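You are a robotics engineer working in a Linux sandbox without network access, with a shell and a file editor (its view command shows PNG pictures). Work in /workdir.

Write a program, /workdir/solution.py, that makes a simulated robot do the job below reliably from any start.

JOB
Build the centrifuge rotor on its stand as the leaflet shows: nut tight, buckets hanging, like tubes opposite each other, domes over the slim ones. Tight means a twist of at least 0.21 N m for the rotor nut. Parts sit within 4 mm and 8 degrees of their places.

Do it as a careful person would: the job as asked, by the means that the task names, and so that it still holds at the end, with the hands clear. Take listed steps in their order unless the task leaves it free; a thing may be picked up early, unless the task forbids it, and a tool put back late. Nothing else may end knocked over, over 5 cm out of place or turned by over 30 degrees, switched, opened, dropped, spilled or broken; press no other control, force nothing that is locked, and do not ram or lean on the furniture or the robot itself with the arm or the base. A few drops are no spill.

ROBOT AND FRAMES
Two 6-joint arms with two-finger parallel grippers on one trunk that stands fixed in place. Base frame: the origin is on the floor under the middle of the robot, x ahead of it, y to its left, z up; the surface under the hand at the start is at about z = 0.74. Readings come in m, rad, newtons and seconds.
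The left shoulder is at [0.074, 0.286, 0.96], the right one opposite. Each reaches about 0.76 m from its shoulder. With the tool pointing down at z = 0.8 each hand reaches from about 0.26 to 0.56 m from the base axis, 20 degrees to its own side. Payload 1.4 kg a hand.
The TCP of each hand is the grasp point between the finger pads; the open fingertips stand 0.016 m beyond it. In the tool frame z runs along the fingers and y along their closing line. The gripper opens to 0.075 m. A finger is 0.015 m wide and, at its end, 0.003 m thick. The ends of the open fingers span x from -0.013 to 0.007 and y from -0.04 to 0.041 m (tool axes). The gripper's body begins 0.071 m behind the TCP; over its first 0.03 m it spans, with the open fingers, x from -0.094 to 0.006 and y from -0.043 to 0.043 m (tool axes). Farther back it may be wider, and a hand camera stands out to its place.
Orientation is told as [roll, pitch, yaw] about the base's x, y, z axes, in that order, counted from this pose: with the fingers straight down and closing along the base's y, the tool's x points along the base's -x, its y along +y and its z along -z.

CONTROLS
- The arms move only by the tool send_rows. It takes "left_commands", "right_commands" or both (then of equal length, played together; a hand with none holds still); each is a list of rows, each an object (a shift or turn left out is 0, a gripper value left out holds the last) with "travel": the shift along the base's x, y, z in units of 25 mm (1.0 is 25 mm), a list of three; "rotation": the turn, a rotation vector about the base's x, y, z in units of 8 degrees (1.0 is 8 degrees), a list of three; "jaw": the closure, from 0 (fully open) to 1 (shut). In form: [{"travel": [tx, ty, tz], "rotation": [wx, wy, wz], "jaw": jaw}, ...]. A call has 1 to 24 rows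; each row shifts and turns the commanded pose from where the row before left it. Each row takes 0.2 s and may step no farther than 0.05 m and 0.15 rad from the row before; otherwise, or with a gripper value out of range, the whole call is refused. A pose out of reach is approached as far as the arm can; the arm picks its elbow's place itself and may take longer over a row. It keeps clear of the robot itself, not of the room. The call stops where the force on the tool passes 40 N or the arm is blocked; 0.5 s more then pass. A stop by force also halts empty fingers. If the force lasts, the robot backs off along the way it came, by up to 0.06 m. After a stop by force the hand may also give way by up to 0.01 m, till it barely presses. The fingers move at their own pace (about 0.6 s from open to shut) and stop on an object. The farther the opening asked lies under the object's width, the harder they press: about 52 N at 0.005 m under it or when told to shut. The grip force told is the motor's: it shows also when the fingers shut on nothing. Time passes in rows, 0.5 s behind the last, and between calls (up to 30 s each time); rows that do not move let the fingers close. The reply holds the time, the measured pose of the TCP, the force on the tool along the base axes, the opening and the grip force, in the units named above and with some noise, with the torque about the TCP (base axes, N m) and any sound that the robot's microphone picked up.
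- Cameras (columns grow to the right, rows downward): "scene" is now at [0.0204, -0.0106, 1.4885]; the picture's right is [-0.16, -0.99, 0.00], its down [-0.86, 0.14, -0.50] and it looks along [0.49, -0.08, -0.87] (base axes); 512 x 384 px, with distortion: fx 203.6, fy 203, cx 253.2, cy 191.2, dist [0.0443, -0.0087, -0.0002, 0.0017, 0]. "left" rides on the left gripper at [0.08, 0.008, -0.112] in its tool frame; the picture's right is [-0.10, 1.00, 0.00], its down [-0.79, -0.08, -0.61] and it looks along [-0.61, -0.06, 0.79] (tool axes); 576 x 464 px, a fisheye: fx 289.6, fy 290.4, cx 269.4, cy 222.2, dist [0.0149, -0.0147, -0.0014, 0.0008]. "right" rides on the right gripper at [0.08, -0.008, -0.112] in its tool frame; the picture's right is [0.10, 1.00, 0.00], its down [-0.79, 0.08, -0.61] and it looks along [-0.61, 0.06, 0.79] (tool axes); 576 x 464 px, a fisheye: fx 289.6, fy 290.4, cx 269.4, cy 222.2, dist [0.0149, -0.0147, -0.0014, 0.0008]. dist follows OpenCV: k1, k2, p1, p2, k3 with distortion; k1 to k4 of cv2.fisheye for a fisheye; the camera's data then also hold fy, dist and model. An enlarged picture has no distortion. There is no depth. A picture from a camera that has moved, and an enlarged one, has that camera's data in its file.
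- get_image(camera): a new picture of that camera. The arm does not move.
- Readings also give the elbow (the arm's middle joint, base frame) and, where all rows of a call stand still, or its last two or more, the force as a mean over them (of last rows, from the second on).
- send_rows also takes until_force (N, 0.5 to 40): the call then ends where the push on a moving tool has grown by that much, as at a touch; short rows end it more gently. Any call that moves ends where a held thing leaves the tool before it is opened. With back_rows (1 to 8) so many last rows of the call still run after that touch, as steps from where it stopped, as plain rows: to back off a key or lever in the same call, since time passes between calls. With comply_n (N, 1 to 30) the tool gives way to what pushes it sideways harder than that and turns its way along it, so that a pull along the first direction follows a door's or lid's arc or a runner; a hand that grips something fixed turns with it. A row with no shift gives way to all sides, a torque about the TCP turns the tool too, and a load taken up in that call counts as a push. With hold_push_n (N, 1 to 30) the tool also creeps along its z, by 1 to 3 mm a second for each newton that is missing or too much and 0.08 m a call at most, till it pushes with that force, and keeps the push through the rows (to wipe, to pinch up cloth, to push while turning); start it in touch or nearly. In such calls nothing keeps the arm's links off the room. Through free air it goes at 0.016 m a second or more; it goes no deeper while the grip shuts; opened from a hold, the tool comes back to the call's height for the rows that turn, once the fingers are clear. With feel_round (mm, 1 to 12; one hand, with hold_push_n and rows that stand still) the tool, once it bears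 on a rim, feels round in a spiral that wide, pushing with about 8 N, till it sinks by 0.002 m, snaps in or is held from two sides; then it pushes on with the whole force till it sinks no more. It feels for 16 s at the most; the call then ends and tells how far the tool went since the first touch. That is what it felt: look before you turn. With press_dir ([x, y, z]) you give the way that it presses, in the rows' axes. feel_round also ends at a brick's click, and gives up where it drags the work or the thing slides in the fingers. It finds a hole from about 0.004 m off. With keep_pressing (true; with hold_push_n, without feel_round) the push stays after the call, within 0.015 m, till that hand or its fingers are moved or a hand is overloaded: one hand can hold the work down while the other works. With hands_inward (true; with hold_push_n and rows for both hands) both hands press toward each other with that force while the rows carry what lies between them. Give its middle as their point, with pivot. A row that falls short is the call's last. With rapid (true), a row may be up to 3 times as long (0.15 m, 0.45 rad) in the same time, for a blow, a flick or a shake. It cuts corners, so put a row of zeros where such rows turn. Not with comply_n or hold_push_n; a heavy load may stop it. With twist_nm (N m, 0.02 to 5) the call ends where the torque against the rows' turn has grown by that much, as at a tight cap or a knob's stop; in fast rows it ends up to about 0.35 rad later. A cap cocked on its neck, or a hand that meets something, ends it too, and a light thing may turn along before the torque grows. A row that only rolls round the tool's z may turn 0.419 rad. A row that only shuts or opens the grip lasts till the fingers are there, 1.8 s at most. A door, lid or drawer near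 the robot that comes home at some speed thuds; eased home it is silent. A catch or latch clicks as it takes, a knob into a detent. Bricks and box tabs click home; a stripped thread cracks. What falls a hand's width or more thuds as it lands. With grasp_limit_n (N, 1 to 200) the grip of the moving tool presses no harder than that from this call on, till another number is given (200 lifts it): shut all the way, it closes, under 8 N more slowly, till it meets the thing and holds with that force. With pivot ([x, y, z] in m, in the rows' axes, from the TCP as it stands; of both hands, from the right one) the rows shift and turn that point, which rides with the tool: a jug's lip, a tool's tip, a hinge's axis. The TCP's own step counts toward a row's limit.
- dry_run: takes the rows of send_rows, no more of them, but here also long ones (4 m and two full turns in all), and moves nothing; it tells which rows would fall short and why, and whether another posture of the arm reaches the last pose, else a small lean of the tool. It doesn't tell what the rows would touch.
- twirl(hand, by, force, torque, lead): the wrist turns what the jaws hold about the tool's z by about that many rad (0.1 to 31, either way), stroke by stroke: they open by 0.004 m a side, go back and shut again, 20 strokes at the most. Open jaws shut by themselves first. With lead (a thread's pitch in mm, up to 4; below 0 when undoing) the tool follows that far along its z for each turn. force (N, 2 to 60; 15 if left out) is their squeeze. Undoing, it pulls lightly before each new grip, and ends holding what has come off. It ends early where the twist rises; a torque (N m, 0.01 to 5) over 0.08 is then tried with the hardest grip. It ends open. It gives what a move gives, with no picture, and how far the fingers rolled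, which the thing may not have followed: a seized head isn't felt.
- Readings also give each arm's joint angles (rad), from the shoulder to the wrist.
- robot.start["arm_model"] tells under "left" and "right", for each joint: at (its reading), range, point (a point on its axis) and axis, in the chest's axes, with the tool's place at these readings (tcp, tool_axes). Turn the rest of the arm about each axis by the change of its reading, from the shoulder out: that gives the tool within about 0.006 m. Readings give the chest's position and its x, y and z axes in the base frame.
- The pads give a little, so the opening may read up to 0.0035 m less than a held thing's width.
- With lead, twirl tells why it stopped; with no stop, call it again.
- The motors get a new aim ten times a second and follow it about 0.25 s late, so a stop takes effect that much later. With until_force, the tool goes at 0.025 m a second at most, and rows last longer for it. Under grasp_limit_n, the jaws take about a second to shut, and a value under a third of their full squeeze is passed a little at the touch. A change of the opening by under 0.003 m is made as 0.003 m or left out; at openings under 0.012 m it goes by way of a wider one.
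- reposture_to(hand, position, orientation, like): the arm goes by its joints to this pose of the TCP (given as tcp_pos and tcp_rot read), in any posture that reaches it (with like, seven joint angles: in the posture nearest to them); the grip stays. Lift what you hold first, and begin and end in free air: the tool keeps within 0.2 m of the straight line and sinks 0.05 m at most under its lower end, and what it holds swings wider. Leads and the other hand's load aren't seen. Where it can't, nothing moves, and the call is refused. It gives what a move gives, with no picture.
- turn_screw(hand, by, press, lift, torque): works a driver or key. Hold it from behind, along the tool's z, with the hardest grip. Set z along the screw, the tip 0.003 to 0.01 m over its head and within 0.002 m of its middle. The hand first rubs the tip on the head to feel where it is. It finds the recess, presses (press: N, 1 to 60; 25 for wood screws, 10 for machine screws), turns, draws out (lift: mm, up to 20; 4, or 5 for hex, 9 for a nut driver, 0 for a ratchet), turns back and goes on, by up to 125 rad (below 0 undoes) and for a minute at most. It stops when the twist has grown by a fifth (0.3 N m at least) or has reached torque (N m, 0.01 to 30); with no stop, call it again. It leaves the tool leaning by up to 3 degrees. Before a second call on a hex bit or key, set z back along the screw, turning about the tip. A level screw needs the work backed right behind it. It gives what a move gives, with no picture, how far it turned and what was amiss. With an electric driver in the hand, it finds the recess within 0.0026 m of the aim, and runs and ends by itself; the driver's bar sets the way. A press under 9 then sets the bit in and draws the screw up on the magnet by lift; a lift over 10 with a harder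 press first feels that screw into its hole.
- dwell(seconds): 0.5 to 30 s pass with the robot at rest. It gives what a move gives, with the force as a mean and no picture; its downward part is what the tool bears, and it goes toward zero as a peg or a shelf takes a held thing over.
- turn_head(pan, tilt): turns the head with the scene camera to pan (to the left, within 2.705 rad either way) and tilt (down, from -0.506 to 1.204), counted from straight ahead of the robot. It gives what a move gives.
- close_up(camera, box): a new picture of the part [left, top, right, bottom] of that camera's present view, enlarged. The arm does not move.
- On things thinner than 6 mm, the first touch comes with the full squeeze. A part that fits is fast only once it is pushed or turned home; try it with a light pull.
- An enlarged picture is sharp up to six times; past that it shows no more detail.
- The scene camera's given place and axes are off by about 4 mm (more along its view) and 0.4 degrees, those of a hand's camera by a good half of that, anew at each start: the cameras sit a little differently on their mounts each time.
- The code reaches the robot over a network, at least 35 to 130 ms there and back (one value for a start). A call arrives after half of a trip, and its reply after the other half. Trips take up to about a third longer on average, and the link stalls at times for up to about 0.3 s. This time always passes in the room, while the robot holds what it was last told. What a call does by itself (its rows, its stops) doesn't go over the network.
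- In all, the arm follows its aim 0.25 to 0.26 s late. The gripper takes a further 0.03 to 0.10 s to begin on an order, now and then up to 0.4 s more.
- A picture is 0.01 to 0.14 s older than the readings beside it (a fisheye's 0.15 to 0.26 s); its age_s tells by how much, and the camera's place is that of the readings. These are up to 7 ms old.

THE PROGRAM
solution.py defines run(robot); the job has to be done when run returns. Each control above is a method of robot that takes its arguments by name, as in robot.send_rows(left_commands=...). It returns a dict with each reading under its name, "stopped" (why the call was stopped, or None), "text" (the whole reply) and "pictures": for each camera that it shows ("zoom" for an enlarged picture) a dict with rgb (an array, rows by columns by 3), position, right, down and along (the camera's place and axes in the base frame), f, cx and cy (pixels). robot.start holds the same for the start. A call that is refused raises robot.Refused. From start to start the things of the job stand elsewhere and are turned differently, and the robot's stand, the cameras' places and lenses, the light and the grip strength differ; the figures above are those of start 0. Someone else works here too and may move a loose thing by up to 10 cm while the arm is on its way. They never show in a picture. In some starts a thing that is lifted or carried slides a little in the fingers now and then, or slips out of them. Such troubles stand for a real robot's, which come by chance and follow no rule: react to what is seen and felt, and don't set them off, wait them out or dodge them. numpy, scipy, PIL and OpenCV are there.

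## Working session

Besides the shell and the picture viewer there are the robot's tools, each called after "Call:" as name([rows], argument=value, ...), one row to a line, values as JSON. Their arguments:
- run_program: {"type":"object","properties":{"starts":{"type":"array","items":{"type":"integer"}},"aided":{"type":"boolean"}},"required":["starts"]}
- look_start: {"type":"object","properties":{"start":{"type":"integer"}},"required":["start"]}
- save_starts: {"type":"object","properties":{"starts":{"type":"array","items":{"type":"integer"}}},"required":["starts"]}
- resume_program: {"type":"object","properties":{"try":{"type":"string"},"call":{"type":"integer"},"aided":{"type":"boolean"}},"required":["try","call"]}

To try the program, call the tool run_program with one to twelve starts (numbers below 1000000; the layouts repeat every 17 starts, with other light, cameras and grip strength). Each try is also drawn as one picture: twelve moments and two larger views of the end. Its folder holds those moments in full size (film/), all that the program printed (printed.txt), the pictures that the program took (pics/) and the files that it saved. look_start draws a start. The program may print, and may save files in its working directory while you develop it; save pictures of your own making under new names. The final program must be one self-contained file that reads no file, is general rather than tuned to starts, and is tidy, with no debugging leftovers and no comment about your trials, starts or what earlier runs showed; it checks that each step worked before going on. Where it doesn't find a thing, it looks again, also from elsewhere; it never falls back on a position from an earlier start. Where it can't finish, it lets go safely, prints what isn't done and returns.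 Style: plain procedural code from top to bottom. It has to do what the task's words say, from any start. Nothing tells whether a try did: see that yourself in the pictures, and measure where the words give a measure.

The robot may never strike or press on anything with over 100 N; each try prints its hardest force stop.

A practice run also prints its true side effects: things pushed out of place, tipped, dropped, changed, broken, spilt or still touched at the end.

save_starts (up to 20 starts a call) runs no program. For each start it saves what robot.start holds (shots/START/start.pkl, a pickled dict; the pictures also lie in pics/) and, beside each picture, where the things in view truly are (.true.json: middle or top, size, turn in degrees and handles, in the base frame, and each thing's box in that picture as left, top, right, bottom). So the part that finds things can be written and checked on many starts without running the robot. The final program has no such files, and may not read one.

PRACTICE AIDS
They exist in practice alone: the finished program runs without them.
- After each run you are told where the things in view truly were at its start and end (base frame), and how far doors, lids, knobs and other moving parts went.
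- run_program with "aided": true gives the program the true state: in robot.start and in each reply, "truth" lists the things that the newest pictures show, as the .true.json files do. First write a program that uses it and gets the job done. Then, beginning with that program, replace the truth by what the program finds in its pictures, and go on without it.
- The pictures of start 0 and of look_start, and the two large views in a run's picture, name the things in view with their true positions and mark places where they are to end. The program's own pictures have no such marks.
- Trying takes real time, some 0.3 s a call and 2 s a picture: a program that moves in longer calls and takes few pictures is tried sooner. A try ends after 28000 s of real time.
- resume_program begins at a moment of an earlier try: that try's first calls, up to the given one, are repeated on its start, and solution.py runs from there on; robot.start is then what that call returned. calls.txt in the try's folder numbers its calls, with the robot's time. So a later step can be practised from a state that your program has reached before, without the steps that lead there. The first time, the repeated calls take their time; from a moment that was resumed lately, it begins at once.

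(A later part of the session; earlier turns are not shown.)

```bash
cd /workdir && ls && wc -l src/*.py && cat src/a_base.py
```

```text
__pycache__
lib.py
main.py
pics
runs
shots
solution.py
src
start0
tools
view
  149 src/a_base.py
  125 src/b_shapes.py
  419 src/c_vision.py
  130 src/d_motion.py
   64 src/e_plan.py
  201 src/f_steps.py
   44 src/z_run.py
 1132 total
"""Builds the swing-out rotor on its stand, guided by the two hand cameras."""
import time

import cv2
import numpy as np
from scipy.linalg import block_diag
from scipy.spatial.transform import Rotation

MM = 0.001
DEG = np.pi / 180
TABLE = 0.74
UP = np.array([0.0, 0.0, 1.0])
FINGERS_DOWN = np.diag([-1.0, 1.0, -1.0])
SIGN = {'left': 1, 'right': -1}
MATCH = 0.45  # share of a thing's edges that a picture must show for the thing to count as seen

# The robot, its last readings, the things it knows of and their joint covariance.
world = {}


# ---------------------------------------------------------------- poses

def rotation(vector):
    return Rotation.from_rotvec(vector).as_matrix()


def frame(position, axes=np.eye(3)):
    """A 4 x 4 pose, or a stack of them."""
    position, axes = np.asarray(position, float), np.asarray(axes)
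    pose = np.zeros(np.broadcast_shapes(position.shape[:-1], axes.shape[:-2]) + (4, 4))
    pose[..., :3, :3], pose[..., :3, 3], pose[..., 3, 3] = axes, position, 1
    return pose


def turned(angle):
    return rotation(np.multiply.outer(angle, UP))


def tool_axes(tilt, heading):
    """Fingers leaning from straight down toward the heading, closing on a level line."""
    return turned(heading) @ rotation(np.multiply.outer(tilt, [0, -1, 0])) @ FINGERS_DOWN


def nudged(pose, twist):
    """The pose shifted by twist[:3] and turned about its own origin by twist[3:]."""
    return frame(pose[:3, 3] + twist[:3], rotation(twist[3:]) @ pose[:3, :3])


def twist_between(start, goal):
    turn = Rotation.from_matrix(goal[:3, :3] @ start[:3, :3].T).as_rotvec()
    return np.r_[goal[:3, 3] - start[:3, 3], turn]


def raised(pose, height):
    return frame(pose[..., :3, 3] + height * UP, pose[..., :3, :3])


def placed(pose, points):
    return points @ np.swapaxes(pose[..., :3, :3], -1, -2) + pose[..., None, :3, 3]


def yaw_of(pose):
    return np.arctan2(pose[1, 0] - pose[0, 1], pose[0, 0] + pose[1, 1])


def unit(vectors):
    return vectors / np.maximum(np.linalg.norm(vectors, axis=-1, keepdims=True), 1e-12)


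def wrapped(angle, period=2 * np.pi):
    return (angle + period / 2) % period - period / 2


# ---------------------------------------------------------------- the arms

def posture(side, pose):
    """Points and axes of the six joints at a tool pose, and the room left to their limits (rad)."""
    upper, fore = 0.264, 0.2523
    base = np.array([0.06, 0.3 * SIGN[side], 0.96])
    along = pose[..., :3, 2]
    wrist = pose[..., :3, 3] - 0.044 * pose[..., :3, 0] - 0.1663 * along
    out = unit((wrist - base) * [1, 1, 0])
    across = np.cross(UP, out)
    sideways = (along * across).sum(-1)
    drop = unit(along - sideways[..., None] * across)
    shoulder, knuckle = base + 0.02 * out, wrist - 0.074 * drop
    far, high = ((knuckle - shoulder) * out).sum(-1), (knuckle - shoulder)[..., 2]
    span = np.hypot(far, high)
    bend = np.arccos(np.clip((span ** 2 - upper ** 2 - fore ** 2) / (2 * upper * fore), -1, 1))
    lean = np.arctan2(far, high) - np.arctan2(fore * np.sin(bend), upper + fore * np.cos(bend))
    elbow = shoulder + upper * (np.sin(lean)[..., None] * out + np.cos(lean)[..., None] * UP)
    pitch = np.arctan2((drop * out).sum(-1), drop[..., 2]) % (2 * np.pi) - lean - bend - 0.2402
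    swing = np.cross(across, drop)
    roll = np.arccos(np.clip((swing * pose[..., :3, 0]).sum(-1), -1, 1))
    room = np.min([8 * (0.51 - span), 2.81 - bend, 1.53 + lean, 1.53 - abs(pitch),
                   1.5 - np.arcsin(np.minimum(abs(sideways), 1)), 2.05 - roll], axis=0)
    return [base, shoulder, elbow, knuckle, wrist, wrist], [UP, across, across, across, swing, along], room


# Spread of what parts the true tool from its readings: joint offsets, sag under gravity, shift and
# turn of the arm's base, of the tool, and a rest that belongs to the present posture alone.
ARM_SPREAD = np.r_[np.array([1, 1, 1, 3, 1.5, 2]) * DEG, [0.025] * 3,
                   np.repeat([20 * MM, 0.4 * DEG, 3 * MM, 0.5 * DEG, 1.0 * MM, 0.15 * DEG], 3)]
ARM_SIZE = len(ARM_SPREAD)
ARM_SLOT = {'left': slice(0, ARM_SIZE), 'right': slice(ARM_SIZE, 2 * ARM_SIZE)}


def error_basis(side, reading):
    """How each of an arm's error terms moves the tool at this reading (6 x ARM_SIZE)."""
    points, axes, _ = posture(side, reading)
    turns = np.array([np.r_[np.cross(axis, reading[:3, 3] - point), axis]
                      for point, axis in zip(points + points[:1] * 3, axes + list(np.eye(3)))]).T
    sag = -turns[:, 1:4] * turns[2, 1:4]
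    return np.hstack([turns[:, :6], sag, np.eye(6, 3), turns[:, 6:], np.kron(np.eye(2), reading[:3, :3]), np.eye(6)])


def arm_covariance(side):
    """Before any picture: the error terms may be large, but together they shift the tool by little."""
    cov = np.diag(ARM_SPREAD ** 2)
    shift = error_basis(side, frame([0.38, 0.2 * SIGN[side], 0.92], tool_axes(0.3, 0)))[:3]
    return cov - cov @ shift.T @ np.linalg.solve(shift @ cov @ shift.T + (7 * MM) ** 2 * np.eye(3), shift @ cov)


def true_pose(side, reading):
    return nudged(reading, error_basis(side, reading) @ world['errors'][ARM_SLOT[side]])


def reading_for(side, pose):
    """The reading at which the tool truly has this pose."""
    reading = pose
    for _ in range(4):
        reading = nudged(reading, twist_between(true_pose(side, reading), pose))
    return reading


def reading_now(side):
    reply = world['reply']
    axes = Rotation.from_euler('xyz', reply[side + '_tcp_rot']).as_matrix() @ FINGERS_DOWN
    return frame(reply[side + '_tcp_pos'], axes)


def tool_now(side):
    return true_pose(side, reading_now(side))


def opening(side):
    return world['reply'][side + '_grip_width']
```

```bash
cd /workdir && cat src/b_shapes.py src/c_vision.py
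```

```text
# ---------------------------------------------------------------- shapes of the parts (mm, from the foot's middle)

def line(start, end, gap=3.5):
    """Points on a straight edge, each followed by its direction."""
    start, end = np.array(start, float), np.array(end, float)
    count = max(2, round(np.linalg.norm(end - start) / gap))
    share = 0.06 + 0.88 * (np.arange(count) + 0.5) / count
    return np.c_[(start + share[:, None] * (end - start)) * MM, np.tile(unit(end - start), (count, 1))]


def ring(radius, height, gap=3.5):
    angle = np.linspace(0, 2 * np.pi, max(12, round(2 * np.pi * radius / gap)), endpoint=False)
    x, y = np.cos(angle), np.sin(angle)
    return np.c_[radius * MM * x, radius * MM * y, height * MM + 0 * x, -y, x, 0 * x]


def copies(edges, matrices):
    edges = np.vstack(edges)
    return np.vstack([np.c_[edges[:, :3] @ matrix.T, edges[:, 3:] @ matrix.T] for matrix in matrices])


def patch(toward, sideways, heights):
    """Points (toward the camera, sideways, up) where a part is tried for its colour."""
    return np.array([[x, y, z] for x in toward for y in sideways for z in heights]) * MM


def shape(radius, height, edges, walls, boxes=(), keys=(), period=0, marks=(), clear=None):
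    """walls: upright cylinders (radius, foot, top). boxes: pairs of opposite corners.

    keys are the edges that tell the part's turn, which repeats with the period.
    marks pair a colour with points that have it; the clear points do not have the first of these colours.
    """
    return dict(radius=radius * MM, height=height * MM, edges=np.vstack(edges), walls=np.reshape(walls, (-1, 3)) * MM,
                boxes=np.sort(np.reshape(boxes, (-1, 2, 3)), axis=1) * MM, keys=np.reshape(keys, (-1, 6)),
                period=period, marks=marks, clear=clear)


QUARTERS = [turned(k * np.pi / 2) for k in range(4)]
EIGHTHS = QUARTERS + [quarter @ np.diag([1, -1, 1]) for quarter in QUARTERS]


def stand_shape():
    square = [line([8, 8, 85], [8, 8, 110], 2), line([8, -8, 110], [8, 8, 110], 2),
              line([8, -8, 85], [8, 8, 85], 2), line([6, -6, 113], [6, 6, 113], 2)]
    return shape(60, 129, [ring(60, 0.3, 6), ring(60, 20, 6), ring(18, 20), ring(18, 85)],
                 [(60, 0, 20), (18, 20, 85), (4, 113, 128.5)], [[-8, -8, 85], [8, 8, 110], [-6, -6, 110], [6, 6, 113]],
                 copies(square, QUARTERS), np.pi / 2,
                 [('teal', np.r_[patch([-12, 12], [-52, -40, 40, 52], [20]), patch([35, 50], [-20, 0, 20], [20])])],
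                 np.r_[patch([0], [-70, 70], [10]), patch([70], [0], [0])])


def yoke_shape():
    arm = []
    for y in (28.2, 36.7):
        arm += [line([36.7, y, 18], [65.5, y, 18], 6), line([36.7, y, 0], [92, y, 0], 6),
                line([69.5, y, 8], [80.5, y, 8], 5), line([69.5, y, 8], [69.5, y, 14]), line([80.5, y, 8], [80.5, y, 14]),
                line([84.5, y, 18], [92, y, 18]), line([92, y, 0], [92, y, 18], 6)]
    arm += [line([x, 28.2, z], [x, 36.7, z]) for x, z in ((92, 18), (92, 0), (84.5, 18), (65.5, 18))]
    arm += [line([36.7, 0, z], [36.7, 28.2, z], 6) for z in (0, 18)] + [line([8.3, 0, 30], [8.3, 8.3, 30])]
    blocks = np.array([[36.7, 28.2, 0], [66, 36.7, 18], [66, 28.2, 0], [69.5, 36.7, 14], [69.5, 28.2, 0], [80.5, 36.7, 8],
                       [80.5, 28.2, 0], [84, 36.7, 14], [84, 28.2, 0], [92, 36.7, 18]])
    boxes = np.vstack([[[-36.7, -36.7, 0], [36.7, 36.7, 18]]] + [blocks @ matrix.T for matrix in EIGHTHS])
    return shape(99, 30, [ring(21, 30)], [(21, 18, 30)], boxes, copies(arm, EIGHTHS), np.pi / 2,
                 [('slate', np.r_[ring(34, 18, 12), ring(18, 30, 9)][:, :3])], ring(115, 0, 40)[:, :3])


def bucket_shape():
    pins = copies([ring(4, 38.5, 2), ring(8, 27, 3)], [rotation([turn, 0, 0]) for turn in (-np.pi / 2, np.pi / 2)])
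    pins[:, 2] += 68 * MM
    return shape(25, 88, [ring(25, 88), ring(23, 88), ring(24.5, 0.3)], [(25, 1, 88)], [[-3, -38, 65], [3, 38, 71]], pins, np.pi,
                 [('shade', ring(16, 88, 8)[:, :3]), ('grey', patch([22], [-14, 0, 14], [10, 30, 50]))], ring(30, 88, 14)[:, :3])


def adapter_shape(bore, colour):
    marks = np.r_[patch([15], [-15, 0, 15], [6, 30, 55, 80]), ring(19, 95, 15)[:, :3]]
    return shape(21.4, 95, [ring(21.4, 95), ring(bore, 95), ring(20.3, 0.5)], [(21.4, 3, 95)],
                 marks=[(colour, marks)], clear=np.r_[patch([0], [-28, 28], [15, 80]), patch([30], [0], [0]), patch([-30], [0], [95])])


def tube_shape(cap, body, colour):
    return shape(cap, 118, [ring(cap, 118, 2.5), ring(cap, 107, 2.5)], [(cap, 107, 118), (body, 20, 107)],
                 marks=[(colour, np.r_[ring(0.6 * cap, 118), ring(0.6 * cap, 111)][:, :3]),
                        ('orange', patch([22], [-25, -12, 0, 12, 25], [30, 50]))],
                 clear=np.r_[patch([0], [-cap - 6, cap + 6], [113]), patch([body], [0], [85, 95]), patch([-cap - 8], [0], [120])])


def nut_shape():
    return shape(15.5, 18.5, [ring(15.5, 18.5, 2), ring(15.5, 4.5, 2), ring(4.2, 18.5, 2)], [(15.5, 4.5, 18.5)],
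                 marks=[('red', ring(11, 17)[:, :3])], clear=ring(25, 11, 12)[:, :3])


def dome_shape():
    return shape(28.5, 60, [ring(28.5, 0.3), ring(28.5, 8), ring(25.5, 55.5), ring(22, 60)], [(28.5, 0, 8), (25.5, 8, 56)],
                 marks=[('smoke', np.r_[ring(18, 58, 9)[:, :3], patch([18], [-14, 0, 14], [20, 35])])],
                 clear=np.r_[patch([0], [-33, 33], [20, 50]), patch([36], [0], [0]), patch([-34], [0], [58])])


# A finger from the tip back: tool z, tool x of the edge away from the camera, thickness.
FINGER = np.array([[16, -4.5, 2.5], [0, -17, 4.9], [-10, -23, 6.8], [-20, -30, 10], [-30, -36, 14.5],
                   [-40, -43, 18.6], [-50, -53, 23.5]])


def fingers_shape():
    """The outline of the wide-open fingers as their own camera sees it, in the tool frame."""
    inner = [[x, 37.5, z] for z, x, _ in FINGER[:6]]
    outer = [[6, 37.5 + thickness, z] for z, _, thickness in FINGER[:6]]
    edges = [line(a, b, 2) for path in (inner, outer) for a, b in zip(path, path[1:])]
    return shape(0, 0, [copies(edges, EIGHTHS[::4])], [])


SHAPES = {'fingers': fingers_shape(), 'stand': stand_shape(), 'yoke': yoke_shape(), 'nut': nut_shape(),
          'bucket': bucket_shape(), 'dome': dome_shape(),
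          'yellow adapter': adapter_shape(10.4, 'yellow'), 'blue adapter': adapter_shape(16.5, 'blue'),
          'slim tube': tube_shape(10.8, 8, 'yellow'), 'wide tube': tube_shape(17.3, 14, 'blue')}
COUNTS = {'stand': 1, 'blue adapter': 2, 'yellow adapter': 2, 'yoke': 1, 'dome': 2, 'nut': 1, 'bucket': 4,
          'wide tube': 2, 'slim tube': 2}

# Least and most (brightness, red over green, blue over green), as logarithms against the table's own colour.
COLOURS = {'teal': ((-2, -0.7, 0.08), (0.3, -0.29, 0.29)), 'blue': ((-2.5, -1, 0.26), (0.2, -0.12, 1)),
           'yellow': ((-2, 0.03, -2.5), (0.4, 0.27, -0.38)), 'red': ((-2, 0.45, -0.22), (0.3, 2.5, 0.3)),
           'orange': ((-2, 0.3, -1.2), (0.2, 0.95, -0.24)),
           'slate': ((-1.6, -0.11, 0.055), (-0.15, 0.01, 0.24)), 'smoke': ((-1.2, -0.28, 0.05), (0.1, -0.1, 0.22)),
           'shade': ((-2.5, -0.11, 0.035), (-0.3, 0.03, 0.22)), 'grey': ((-0.9, -0.06, -0.04), (-0.03, 0.03, 0.05))}


# ---------------------------------------------------------------- what is known of the things

def add_thing(kind, pose, spread, hand=None):
    """Starts to track a thing. Its pose is in the base frame, or in the tool's while a hand has it."""
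    size = len(world['cov'])
    world['cov'] = np.pad(world['cov'], (0, 6))
    thing = dict(SHAPES[kind], kind=kind, slot=slice(size, size + 6), mounted=False, keyed=False)
    world['things'].append(thing)
    set_pose(thing, pose, spread, hand)
    return thing


def set_pose(thing, pose, spread, hand=None):
    """Forgets where a thing was, and expects it within the spread of this pose."""
    world['cov'][thing['slot']] = world['cov'][:, thing['slot']] = 0
    thing.update(pose=pose, hand=hand, match=None, doubt=np.zeros(6))
    doubt(thing, spread)


def doubt(thing, spread):
    """Allows for a thing having moved: (sideways, up, tilt, turn) in mm and degrees."""
    sideways, up, tilt, turn = spread
    sigma = np.array([sideways * MM, sideways * MM, up * MM, tilt * DEG, tilt * DEG, turn * DEG])
    thing['doubt'] = np.hypot(thing['doubt'], sigma)
    world['cov'][thing['slot'], thing['slot']] += own_covariance(thing, sigma)


def own_covariance(thing, sigma):
    axes = np.kron(np.eye(2), thing['pose'][:3, :3])
    return axes * sigma ** 2 @ axes.T


def forget(thing):
    world['things'] = [other for other in world['things'] if other is not thing]


def of_kind(kind, mounted=None):
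    return [thing for thing in world['things'] if thing['kind'] == kind and mounted in (None, thing['mounted'])]


def pose_of(thing, tool):
    return tool @ thing['pose'] if thing['hand'] else thing['pose']


def loosen_arm(side, reading):
    """Lets the posture's own error fade as the arm moves on."""
    step = twist_between(world['looked from'][side], reading)
    kept = np.exp(-0.02 - np.linalg.norm(step[:3]) / 0.25 - np.linalg.norm(step[3:]) / 1.2) ** 0.5
    rest = np.arange(ARM_SLOT[side].stop - 6, ARM_SLOT[side].stop)
    world['errors'][rest] *= kept
    world['cov'][rest] *= kept
    world['cov'][:, rest] *= kept
    world['cov'][rest, rest] += (1 - kept ** 2) * ARM_SPREAD[-6:] ** 2
    world['looked from'][side] = reading


# ---------------------------------------------------------------- pictures

def camera_pose(picture):
    axes = np.c_[picture['right'], picture['down'], picture['along']]
    return frame(picture['position'], Rotation.from_matrix(axes).as_matrix())


def project(picture, camera, points):
    """Pixels of points; those behind the camera land far outside the picture."""
    x, y, z = np.moveaxis((points - camera[:3, 3]) @ camera[:3, :3], -1, 0)
    if 'dist' in picture:
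        radius = np.maximum(np.hypot(x, y), 1e-9)
        angle = np.arctan2(radius, z)
        scale = angle * np.polyval(np.r_[picture['dist'][::-1], 1], np.minimum(angle, 1.2) ** 2) / radius
    else:
        scale = 1 / np.maximum(z, 1e-4)
    return np.stack([picture['f'] * x * scale + picture['cx'], picture.get('fy', picture['f']) * y * scale + picture['cy']], -1)


def lookup(image, pixels):
    return cv2.remap(image, pixels.astype(np.float32), None, cv2.INTER_LINEAR)


def free_of_gripper(side, picture):
    """1 where the picture shows the room, 0 on the own gripper and in the lens's dark corners."""
    rows, columns = picture['rgb'].shape[:2]
    free = np.zeros((rows, columns), np.uint8)
    free[3:-3, 3:-3] = 1
    if 'dist' in picture:
        y, x = np.ogrid[:rows, :columns]
        free[np.hypot(x - picture['cx'], y - picture['cy']) > 1.03 * picture['f']] = 0
    half = opening(side) / MM / 2
    slices = [[[[x, sign * y, z] for x in (far - 1.5, 7) for y in (half - 1, half + thickness + 1.5)]
               for z, far, thickness in np.vstack([FINGER[0] + [1, 0, 0], FINGER[1:], [-70, -80, 16]])] for sign in (1, -1)]
    solids = [a + b for finger in slices for a, b in zip(finger, finger[1:])]
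    solids += [[[x, y, z] for x in (-94, 8) for y in (-50, 0, 50) for z in (-58, -110)]]
    for solid in solids:
        pixels = project(picture, world['mount'][side], placed(world['fingers'][side]['pose'], np.array(solid) * MM))
        cv2.fillConvexPoly(free, cv2.convexHull(np.clip(pixels, -9000, 9000).round().astype(np.int32)), 0)
    return free.astype(np.float32)


def prepare(side, picture):
    """Adds the tool's reading, the gradients and the fields of edge direction at three blurs."""
    picture = dict(picture, side=side, reading=camera_pose(picture) @ np.linalg.inv(world['mount'][side]))
    picture['smooth'] = cv2.GaussianBlur(picture['rgb'].astype(np.float32), (0, 0), 1.0)
    level = cv2.blur(cv2.blur(picture['smooth'].mean(2), (15, 15)), (15, 15))[..., None] + 20
    gx, gy = (cv2.Sobel(picture['smooth'], cv2.CV_32F, dx, 1 - dx, scale=1 / 8) / level for dx in (1, 0))
    picture.update(gx=gx, gy=gy, free=free_of_gripper(side, picture))
    gx, gy = gx - cv2.blur(gx, (13, 13)), gy - cv2.blur(gy, (13, 13))
    xx, xy, yy = (cv2.transform(a * b, np.ones((1, 3))) for a, b in ((gx, gx), (gx, gy), (gy, gy)))
    strength = np.sqrt(xx + yy) + 1e-6
    weight = (strength / (cv2.dilate(strength, np.ones((7, 7))) + 0.012)) ** 3
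    if not world['fingers'][side]['doubt'].any():
        weight *= picture['free']
    field = np.dstack([xx - yy, 2 * xy]) * (weight / strength ** 2)[..., None]
    picture['fields'] = [cv2.GaussianBlur(field, (0, 0), blur) * np.hypot(1, blur) for blur in (4, 2, 0.8)]
    return picture


def viewpoint(picture):
    """The true poses of the tool and its camera, as far as they are known."""
    tool = true_pose(picture['side'], picture['reading'])
    return tool, tool @ world['mount'][picture['side']]


def hidden(points, eye, thing, pose):
    """Which points the thing's solids hide from the eye."""
    inside = 0.5 * MM
    start = (points - pose[:3, 3]) @ pose[:3, :3]
    ray = (eye - points) @ pose[:3, :3] + 1e-9
    radius, foot, top = thing['walls'].T[:, :, None]
    a, b = (ray[:, :2] ** 2).sum(1), (start[:, :2] * ray[:, :2]).sum(1)
    half = np.sqrt(np.maximum(b * b - a * ((start[:, :2] ** 2).sum(1) - (radius - inside) ** 2), 0))
    levels = np.sort([(foot + inside - start[:, 2]) / ray[:, 2], (top - inside - start[:, 2]) / ray[:, 2]], axis=0)
    behind = np.maximum((-b - half) / a, levels[0]).clip(0) < np.minimum((half - b) / a, levels[1]).clip(None, 1)
    low, high = (thing['boxes'][:, None, 0] + inside - start) / ray, (thing['boxes'][:, None, 1] - inside - start) / ray
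    boxed = np.minimum(low, high).max(2).clip(0) < np.maximum(low, high).min(2).clip(None, 1)
    return behind.any(0) | boxed.any(0)


def contour(thing, pose, eye):
    """A thing's own edges and the outlines of its walls, without those that it hides itself."""
    x, y, _ = (eye - pose[:3, 3]) @ pose[:3, :3]
    edges = [thing['edges'], thing['keys']] if thing['keyed'] else [thing['edges']]
    for radius, foot, top in thing['walls'] / MM:
        for sign in (1, -1) if np.hypot(x, y) > 1.3 * radius * MM else ():
            angle = np.arctan2(y, x) + sign * np.arccos(radius * MM / np.hypot(x, y))
            rim = radius * np.array([np.cos(angle), np.sin(angle), 0])
            edges.append(line(rim + foot * UP, rim + top * UP))
    edges = np.vstack(edges)
    return edges[~hidden(placed(pose, edges[:, :3]), eye, thing, pose)]


def visible_edges(picture, thing):
    tool, camera = viewpoint(picture)
    pose, eye = pose_of(thing, tool), camera[:3, 3]
    edges = contour(thing, pose, eye)
    points = placed(pose, edges[:, :3])
    pixels = project(picture, camera, points)
    shown = lookup(picture['free'], pixels[None])[0] > 0.9
    if thing['kind'] == 'fingers':
        shown = ((pixels > 3) & (pixels < np.array(picture['free'].shape[::-1]) - 3)).all(1) & (opening(picture['side']) > 0.0745)
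    if thing['kind'].endswith('tube') and not thing['hand']:
        shown &= points[:, 2] > TABLE + 0.065
    for other in world['things']:
        if other['slot'] != thing['slot'] and other['hand'] in (None, picture['side']) and shown.any():
            shown[shown] = ~hidden(points[shown], eye, other, pose_of(other, tool))
    return edges[shown]


def linearised(picture, thing, edges):
    """Pixels and normals of a thing's edges, and how the pixels move with the thing and with the arm's errors."""
    tool, camera = viewpoint(picture)
    pose = pose_of(thing, tool)
    points = placed(pose, edges[:, :3])
    pixels = project(picture, camera, points)
    slope = np.stack([project(picture, camera, points + step) - pixels for step in 1e-5 * np.eye(3)], 1) / 1e-5
    normals = unit(np.einsum('nk,nkp->np', edges[:, 3:] @ pose[:3, :3].T, slope))[:, ::-1] * [1, -1]
    slope = slope.transpose(0, 2, 1)
    own = np.concatenate([slope, np.cross((points - pose[:3, 3])[:, None], slope)], 2)
    if thing['hand']:
        return pixels, normals, own @ np.kron(np.eye(2), tool[:3, :3]), np.zeros((len(edges), 2, ARM_SIZE))
    arm = -np.concatenate([slope, np.cross((points - tool[:3, 3])[:, None], slope)], 2)
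    return pixels, normals, own, arm @ error_basis(picture['side'], picture['reading'])


def facing(normals):
    """Edge directions in the form of the picture's fields."""
    return np.c_[normals[:, 0] ** 2 - normals[:, 1] ** 2, 2 * normals[:, 0] * normals[:, 1]].astype(np.float32)


def best_shift(picture, pixels, normals, slopes, covariance):
    """Searches widely for the change of state that lays the edges best on the picture's."""
    rng = np.random.default_rng(0)
    some = rng.permutation(len(pixels))[:240]
    pixels, normals, slopes = pixels[some], normals[some], slopes[some]
    variance, axes = np.linalg.eigh(covariance)
    root = axes * np.sqrt(variance.clip(0))
    _, sizes, modes = np.linalg.svd(np.einsum('np,npk->nk', normals, slopes) @ root / np.sqrt(len(some)), full_matrices=False)
    modes = root @ modes[:6][sizes[:6] > 0.5].T
    if not modes.size:
        return np.zeros(len(root))
    moves = (slopes @ modes).astype(np.float32)
    tries = rng.normal(size=(1500, modes.shape[1])) * rng.uniform(0.3, 1.4, (1500, 1))
    for level, jitter in ((0, 3.0), (0, 2.0), (1, 1.2), (2, 0.6), (2, 0)):
        found = lookup(picture['fields'][level], pixels + np.tensordot(tries.astype(np.float32), moves, (1, 2)))
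        score = found.reshape(len(tries), -1) @ facing(normals).ravel() / len(some) - 0.004 * (tries ** 2).sum(1)
        best = tries[np.argsort(-score)[:25]]
        tries = np.repeat(best, 16, 0)
        tries = np.vstack([best, tries + rng.normal(size=tries.shape) * np.minimum(jitter / sizes[:modes.shape[1]], 0.6)])
    return modes @ tries[0]


def edge_offsets(picture, pixels, normals, window):
    """How far along each normal the picture has a fitting edge, and whether it has one."""
    steps = np.arange(-np.ceil(window) - 0.5, np.ceil(window) + 0.6, 0.5)
    probes = pixels[:, None] + normals[:, None] * steps[:, None]
    gx, gy = lookup(picture['gx'], probes), lookup(picture['gy'], probes)
    nx, ny = normals.T[:, :, None, None]
    across, along = np.linalg.norm(gx * nx + gy * ny, axis=2), np.linalg.norm(gy * nx - gx * ny, axis=2)
    before, here, after = across[:, :-2], across[:, 1:-1], across[:, 2:]
    peaks = (here > before) & (here >= after) & (here > 2.2 * along[:, 1:-1]) & (here > 0.012)
    score = peaks * np.sqrt(here) * np.exp(-0.5 * (steps[1:-1] / (0.6 * window)) ** 2)
    best = np.arange(len(pixels)), score.argmax(1)
    between = (before[best] - after[best]) / np.minimum(before[best] - 2 * here[best] + after[best], -1e-9)
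    return steps[1:-1][best[1]] + 0.25 * between.clip(-1, 1), score[best] > 0


def shift_state(before, change):
    errors, poses = before
    world['errors'] = errors + change[:len(errors)]
    for thing, pose in poses:
        thing['pose'] = nudged(pose, change[thing['slot']])


def in_view(picture, things):
    views = [(thing, visible_edges(picture, thing)) for thing in things if thing['hand'] in (None, picture['side'])]
    return [(thing, edges) for thing, edges in views if len(edges) >= 16]


def fit(picture, things):
    """Lays the things' edges on the picture's: an iterated Kalman step on their poses and the arm's errors.

    Each thing's 'match' becomes the share of its edges that were found, or None if it is not in view.
    """
    arm, cov = ARM_SLOT[picture['side']], world['cov']
    before = world['errors'].copy(), [(thing, thing['pose']) for thing in world['things']]
    change = np.zeros(len(cov))
    views = in_view(picture, things)
    steady = [(thing, edges) for thing, edges in views if not thing['hand'] and not thing['doubt'].any()]
    if steady:
        parts = [linearised(picture, thing, edges) for thing, edges in steady]
        slopes = [np.zeros((len(part[0]), 2, len(cov))) for part in parts]
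        for (thing, _), part, slope in zip(steady, parts, slopes):
            slope[..., thing['slot']], slope[..., arm] = part[2:]
        change = best_shift(picture, np.vstack([p[0] for p in parts]), np.vstack([p[1] for p in parts]), np.vstack(slopes), cov)
        shift_state(before, change)
    for thing, edges in views:
        if thing['doubt'].any():
            spread = own_covariance(thing, thing['doubt'])
            change[thing['slot']] += best_shift(picture, *linearised(picture, thing, edges)[:3], spread)
    shift_state(before, change)
    for thing in things:
        thing['match'] = None
    views = in_view(picture, [thing for thing, _ in views])
    for window in (4, 3, 2, 2, 2, 1.5):
        information, pull = np.zeros_like(cov), np.zeros(len(cov))
        for thing, edges in views:
            pixels, normals, own, by_arm = linearised(picture, thing, edges)
            offsets, found = edge_offsets(picture, pixels, normals, window)
            thing['match'] = np.mean(found & (abs(offsets) < 1.5))
            if window < 3 and thing['match'] < MATCH:
                continue
            slope = np.einsum('np,npk->nk', normals, np.concatenate([own, by_arm], 2))
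            noise = 0.4 ** 2 + (0.15 * MM) ** 2 * (slope[:, :3] ** 2).sum(1)
            weight = found / (1 + (2.5 * offsets / window) ** 2) / noise / (1 + len(edges) / 30)
            slots = np.r_[thing['slot'], arm]
            information[np.ix_(slots, slots)] += slope.T * weight @ slope
            pull[slots] += slope.T @ (weight * offsets)
        after = np.linalg.solve(np.eye(len(cov)) + cov @ information, cov)
        change = after @ (pull + information @ change)
        shift_state(before, change)
    world['cov'] = (after + after.T) / 2
    for thing, _ in views:
        if thing['match'] >= MATCH:
            thing['doubt'] = np.zeros(6)


def find_turn(picture, thing, slack=2):
    """Tries every turn of a thing that has keys, with a little slack (pixels), and takes the one that fits best."""
    pose, scores = thing['pose'], []
    bare = dict(thing, edges=thing['keys'], keyed=False)
    shifts = np.stack(np.meshgrid(*[np.arange(-slack, slack + 1)] * 2), -1).reshape(-1, 1, 2)
    angles = np.arange(0, thing['period'], 2 * DEG)
    for angle in angles:
        bare['pose'] = pose @ frame([0, 0, 0], turned(angle))
        edges = visible_edges(picture, bare)
        edges = edges[(edges[:, None, :3] == thing['keys'][:, :3]).all(2).any(1)]
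        if len(edges) < 8:
            scores.append(0)
            continue
        pixels, normals, _, _ = linearised(picture, bare, edges)
        scores.append((lookup(picture['fields'][2], pixels + shifts) * facing(normals)).sum((1, 2)).max() / np.sqrt(len(edges)))
    thing.update(pose=pose @ frame([0, 0, 0], turned(angles[np.argmax(scores)])), keyed=True)
    doubt(thing, (0, 0, 0, 3))
    return np.array(scores)


def colour_masks(picture):
    """For each colour, where the picture has it outside the things that are known."""
    tool, camera = viewpoint(picture)
    table = np.stack(np.meshgrid(np.arange(0.3, 0.6, 0.01), np.arange(-0.5, 0.45, 0.01), [TABLE]), -1)[:, :, 0]
    pixels = project(picture, camera, table)
    shades = lookup(picture['smooth'], pixels)[lookup(picture['free'], pixels) > 0.9]
    if len(shades) < 50:
        shades = picture['smooth'][picture['free'] > 0]
    white = np.median(shades[shades.sum(1) >= np.median(shades.sum(1))], axis=0)
    tint = np.log((picture['smooth'] + 8) / (white + 8)) @ np.float32([[1 / 3, 1, 0], [1 / 3, -1, -1], [1 / 3, 0, 1]])
    return {name: cv2.inRange(tint, *limits) / np.float32(255) * picture['free'] for name, limits in COLOURS.items()}


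def unexplained(picture):
    tool, camera = viewpoint(picture)
    left = picture['free'].copy()
    for thing in world['things']:
        if seen(thing) and thing['hand'] in (None, picture['side']):
            for radius, foot, top in thing['walls'] / MM:
                rims = np.r_[ring(radius, foot), ring(radius, top)][:, :3]
                pixels = project(picture, camera, placed(pose_of(thing, tool), rims))
                cv2.fillConvexPoly(left, cv2.convexHull(np.clip(pixels, -9000, 9000).round().astype(np.int32)), 0)
    return left


def colour_score(picture, masks, left, part, places):
    """How well the colours agree with the part standing at each of the places: 1 at best."""
    camera = viewpoint(picture)[1]
    poses = frame(places, turned(np.arctan2(*(camera[:3, 3] - places).T[1::-1])))
    shares = [lookup(masks[colour] * left, project(picture, camera, placed(poses, points))).mean(1)
              for colour, points in part['marks'] + [(part['marks'][0][0], part['clear'])]]
    return np.minimum(shares[0], 2 * shares[-2]) - 0.8 * shares[-1]


def room_for(kind, places):
    """Whether a part could stand at each of the places without overlapping a known one."""
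    free = np.ones(len(places), bool)
    for other in world['things']:
        if not other['hand'] and not other['mounted']:
            least = min(SHAPES[kind]['radius'], 0.04) + min(other['radius'], 0.04) - 6 * MM
            free &= np.linalg.norm(places[:, :2] - other['pose'][:2, 3], axis=1) > least
    return free


def likely_places(picture, masks, left, kind):
    """Places on the table where the colours speak for a thing of this kind, the best first."""
    part, camera = SHAPES[kind], viewpoint(picture)[1]
    colour, points = part['marks'][0]
    foot = TABLE + (4 * MM if kind.endswith('tube') else 0)
    places = np.stack(np.meshgrid(np.arange(0.2, 0.78, 0.005), np.arange(-0.64, 0.55, 0.005), [foot]), -1).reshape(-1, 3)
    places = places[(np.linalg.norm(places - camera[:3, 3], axis=1) < 0.55) & room_for(kind, places)]
    pixels = project(picture, camera, places + points[:, 2].mean() * UP)
    places = places[lookup(cv2.blur(masks[colour] * left, (25, 25)), pixels[None])[0] > 0.05]
    score = colour_score(picture, masks, left, part, places) if len(places) else np.zeros(1)
    best = []
    while len(best) < 5 and score.max() > 0.6:
        best.append(places[score.argmax()])
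        score[np.linalg.norm(places - best[-1], axis=1) < 0.03] = 0
    return best


def discover(picture):
    """Looks for the things that are still missing, by colour, and keeps those whose edges fit."""
    masks = colour_masks(picture)
    for kind, count in COUNTS.items():
        left = unexplained(picture)
        for place in likely_places(picture, masks, left, kind) if len(of_kind(kind)) < count else []:
            if len(of_kind(kind)) == count or not room_for(kind, place[None])[0]:
                continue
            before, poses = dict(world, things=list(world['things'])), [thing['pose'] for thing in world['things']]
            thing = add_thing(kind, frame(place), (5, 0.5, 1.5, 0) if kind.endswith('tube') else (5, 0.2, 0.1, 0))
            world['cov'][thing['slot'], thing['slot']] += own_covariance(thing, np.array([0.05, 0.05, 0, 0, 0, 0]))
            if kind == 'yoke':
                find_turn(picture, thing, slack=6)
            fit(picture, [thing])
            place = thing['pose'][None, :3, 3]
            thing['cs'] = colour_score(picture, masks, left, thing, place)[0]
            thing['m0'] = thing['match']
            if (thing['match'] or 0) > MATCH + 0.1 and colour_score(picture, masks, left, thing, place)[0] > 0.6:
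                left = unexplained(picture)
                continue
            world.update(before)
            for other, pose in zip(world['things'], poses):
                other['pose'] = pose


def look(side, focus=None, radius=0.075):
    """Takes a picture, of everything or enlarged on a ball round the focus, and fits the known things to it."""
    time.sleep(0.3)
    lens, camera = world['lens'][side], tool_now(side) @ world['mount'][side]
    half = np.inf if focus is None else lens['f'] * np.arctan(radius / np.linalg.norm(focus - camera[:3, 3]))
    if half > 190:
        picture = world['robot'].get_image(camera=side)['pictures'][side]
    else:
        middle = np.clip(project(lens, camera, focus), half, np.array(lens['rgb'].shape[1::-1]) - half)
        picture = world['robot'].close_up(camera=side, box=np.r_[middle - half, middle + half].tolist())['pictures']['zoom']
    if world['fingers'][side]['doubt'].any():
        fit(prepare(side, picture), [world['fingers'][side]])
    picture = prepare(side, picture)
    loosen_arm(side, picture['reading'])
    fit(picture, world['things'])
    return picture


def seen(thing):
    return thing['match'] is not None and thing['match'] >= MATCH


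def point_on(thing, height):
    """The point of a thing's axis at this height (mm) over its foot."""
    pose = tool_now(thing['hand']) @ thing['pose'] if thing['hand'] else thing['pose']
    return pose[:3, 3] + height * MM * pose[:3, 2]
```

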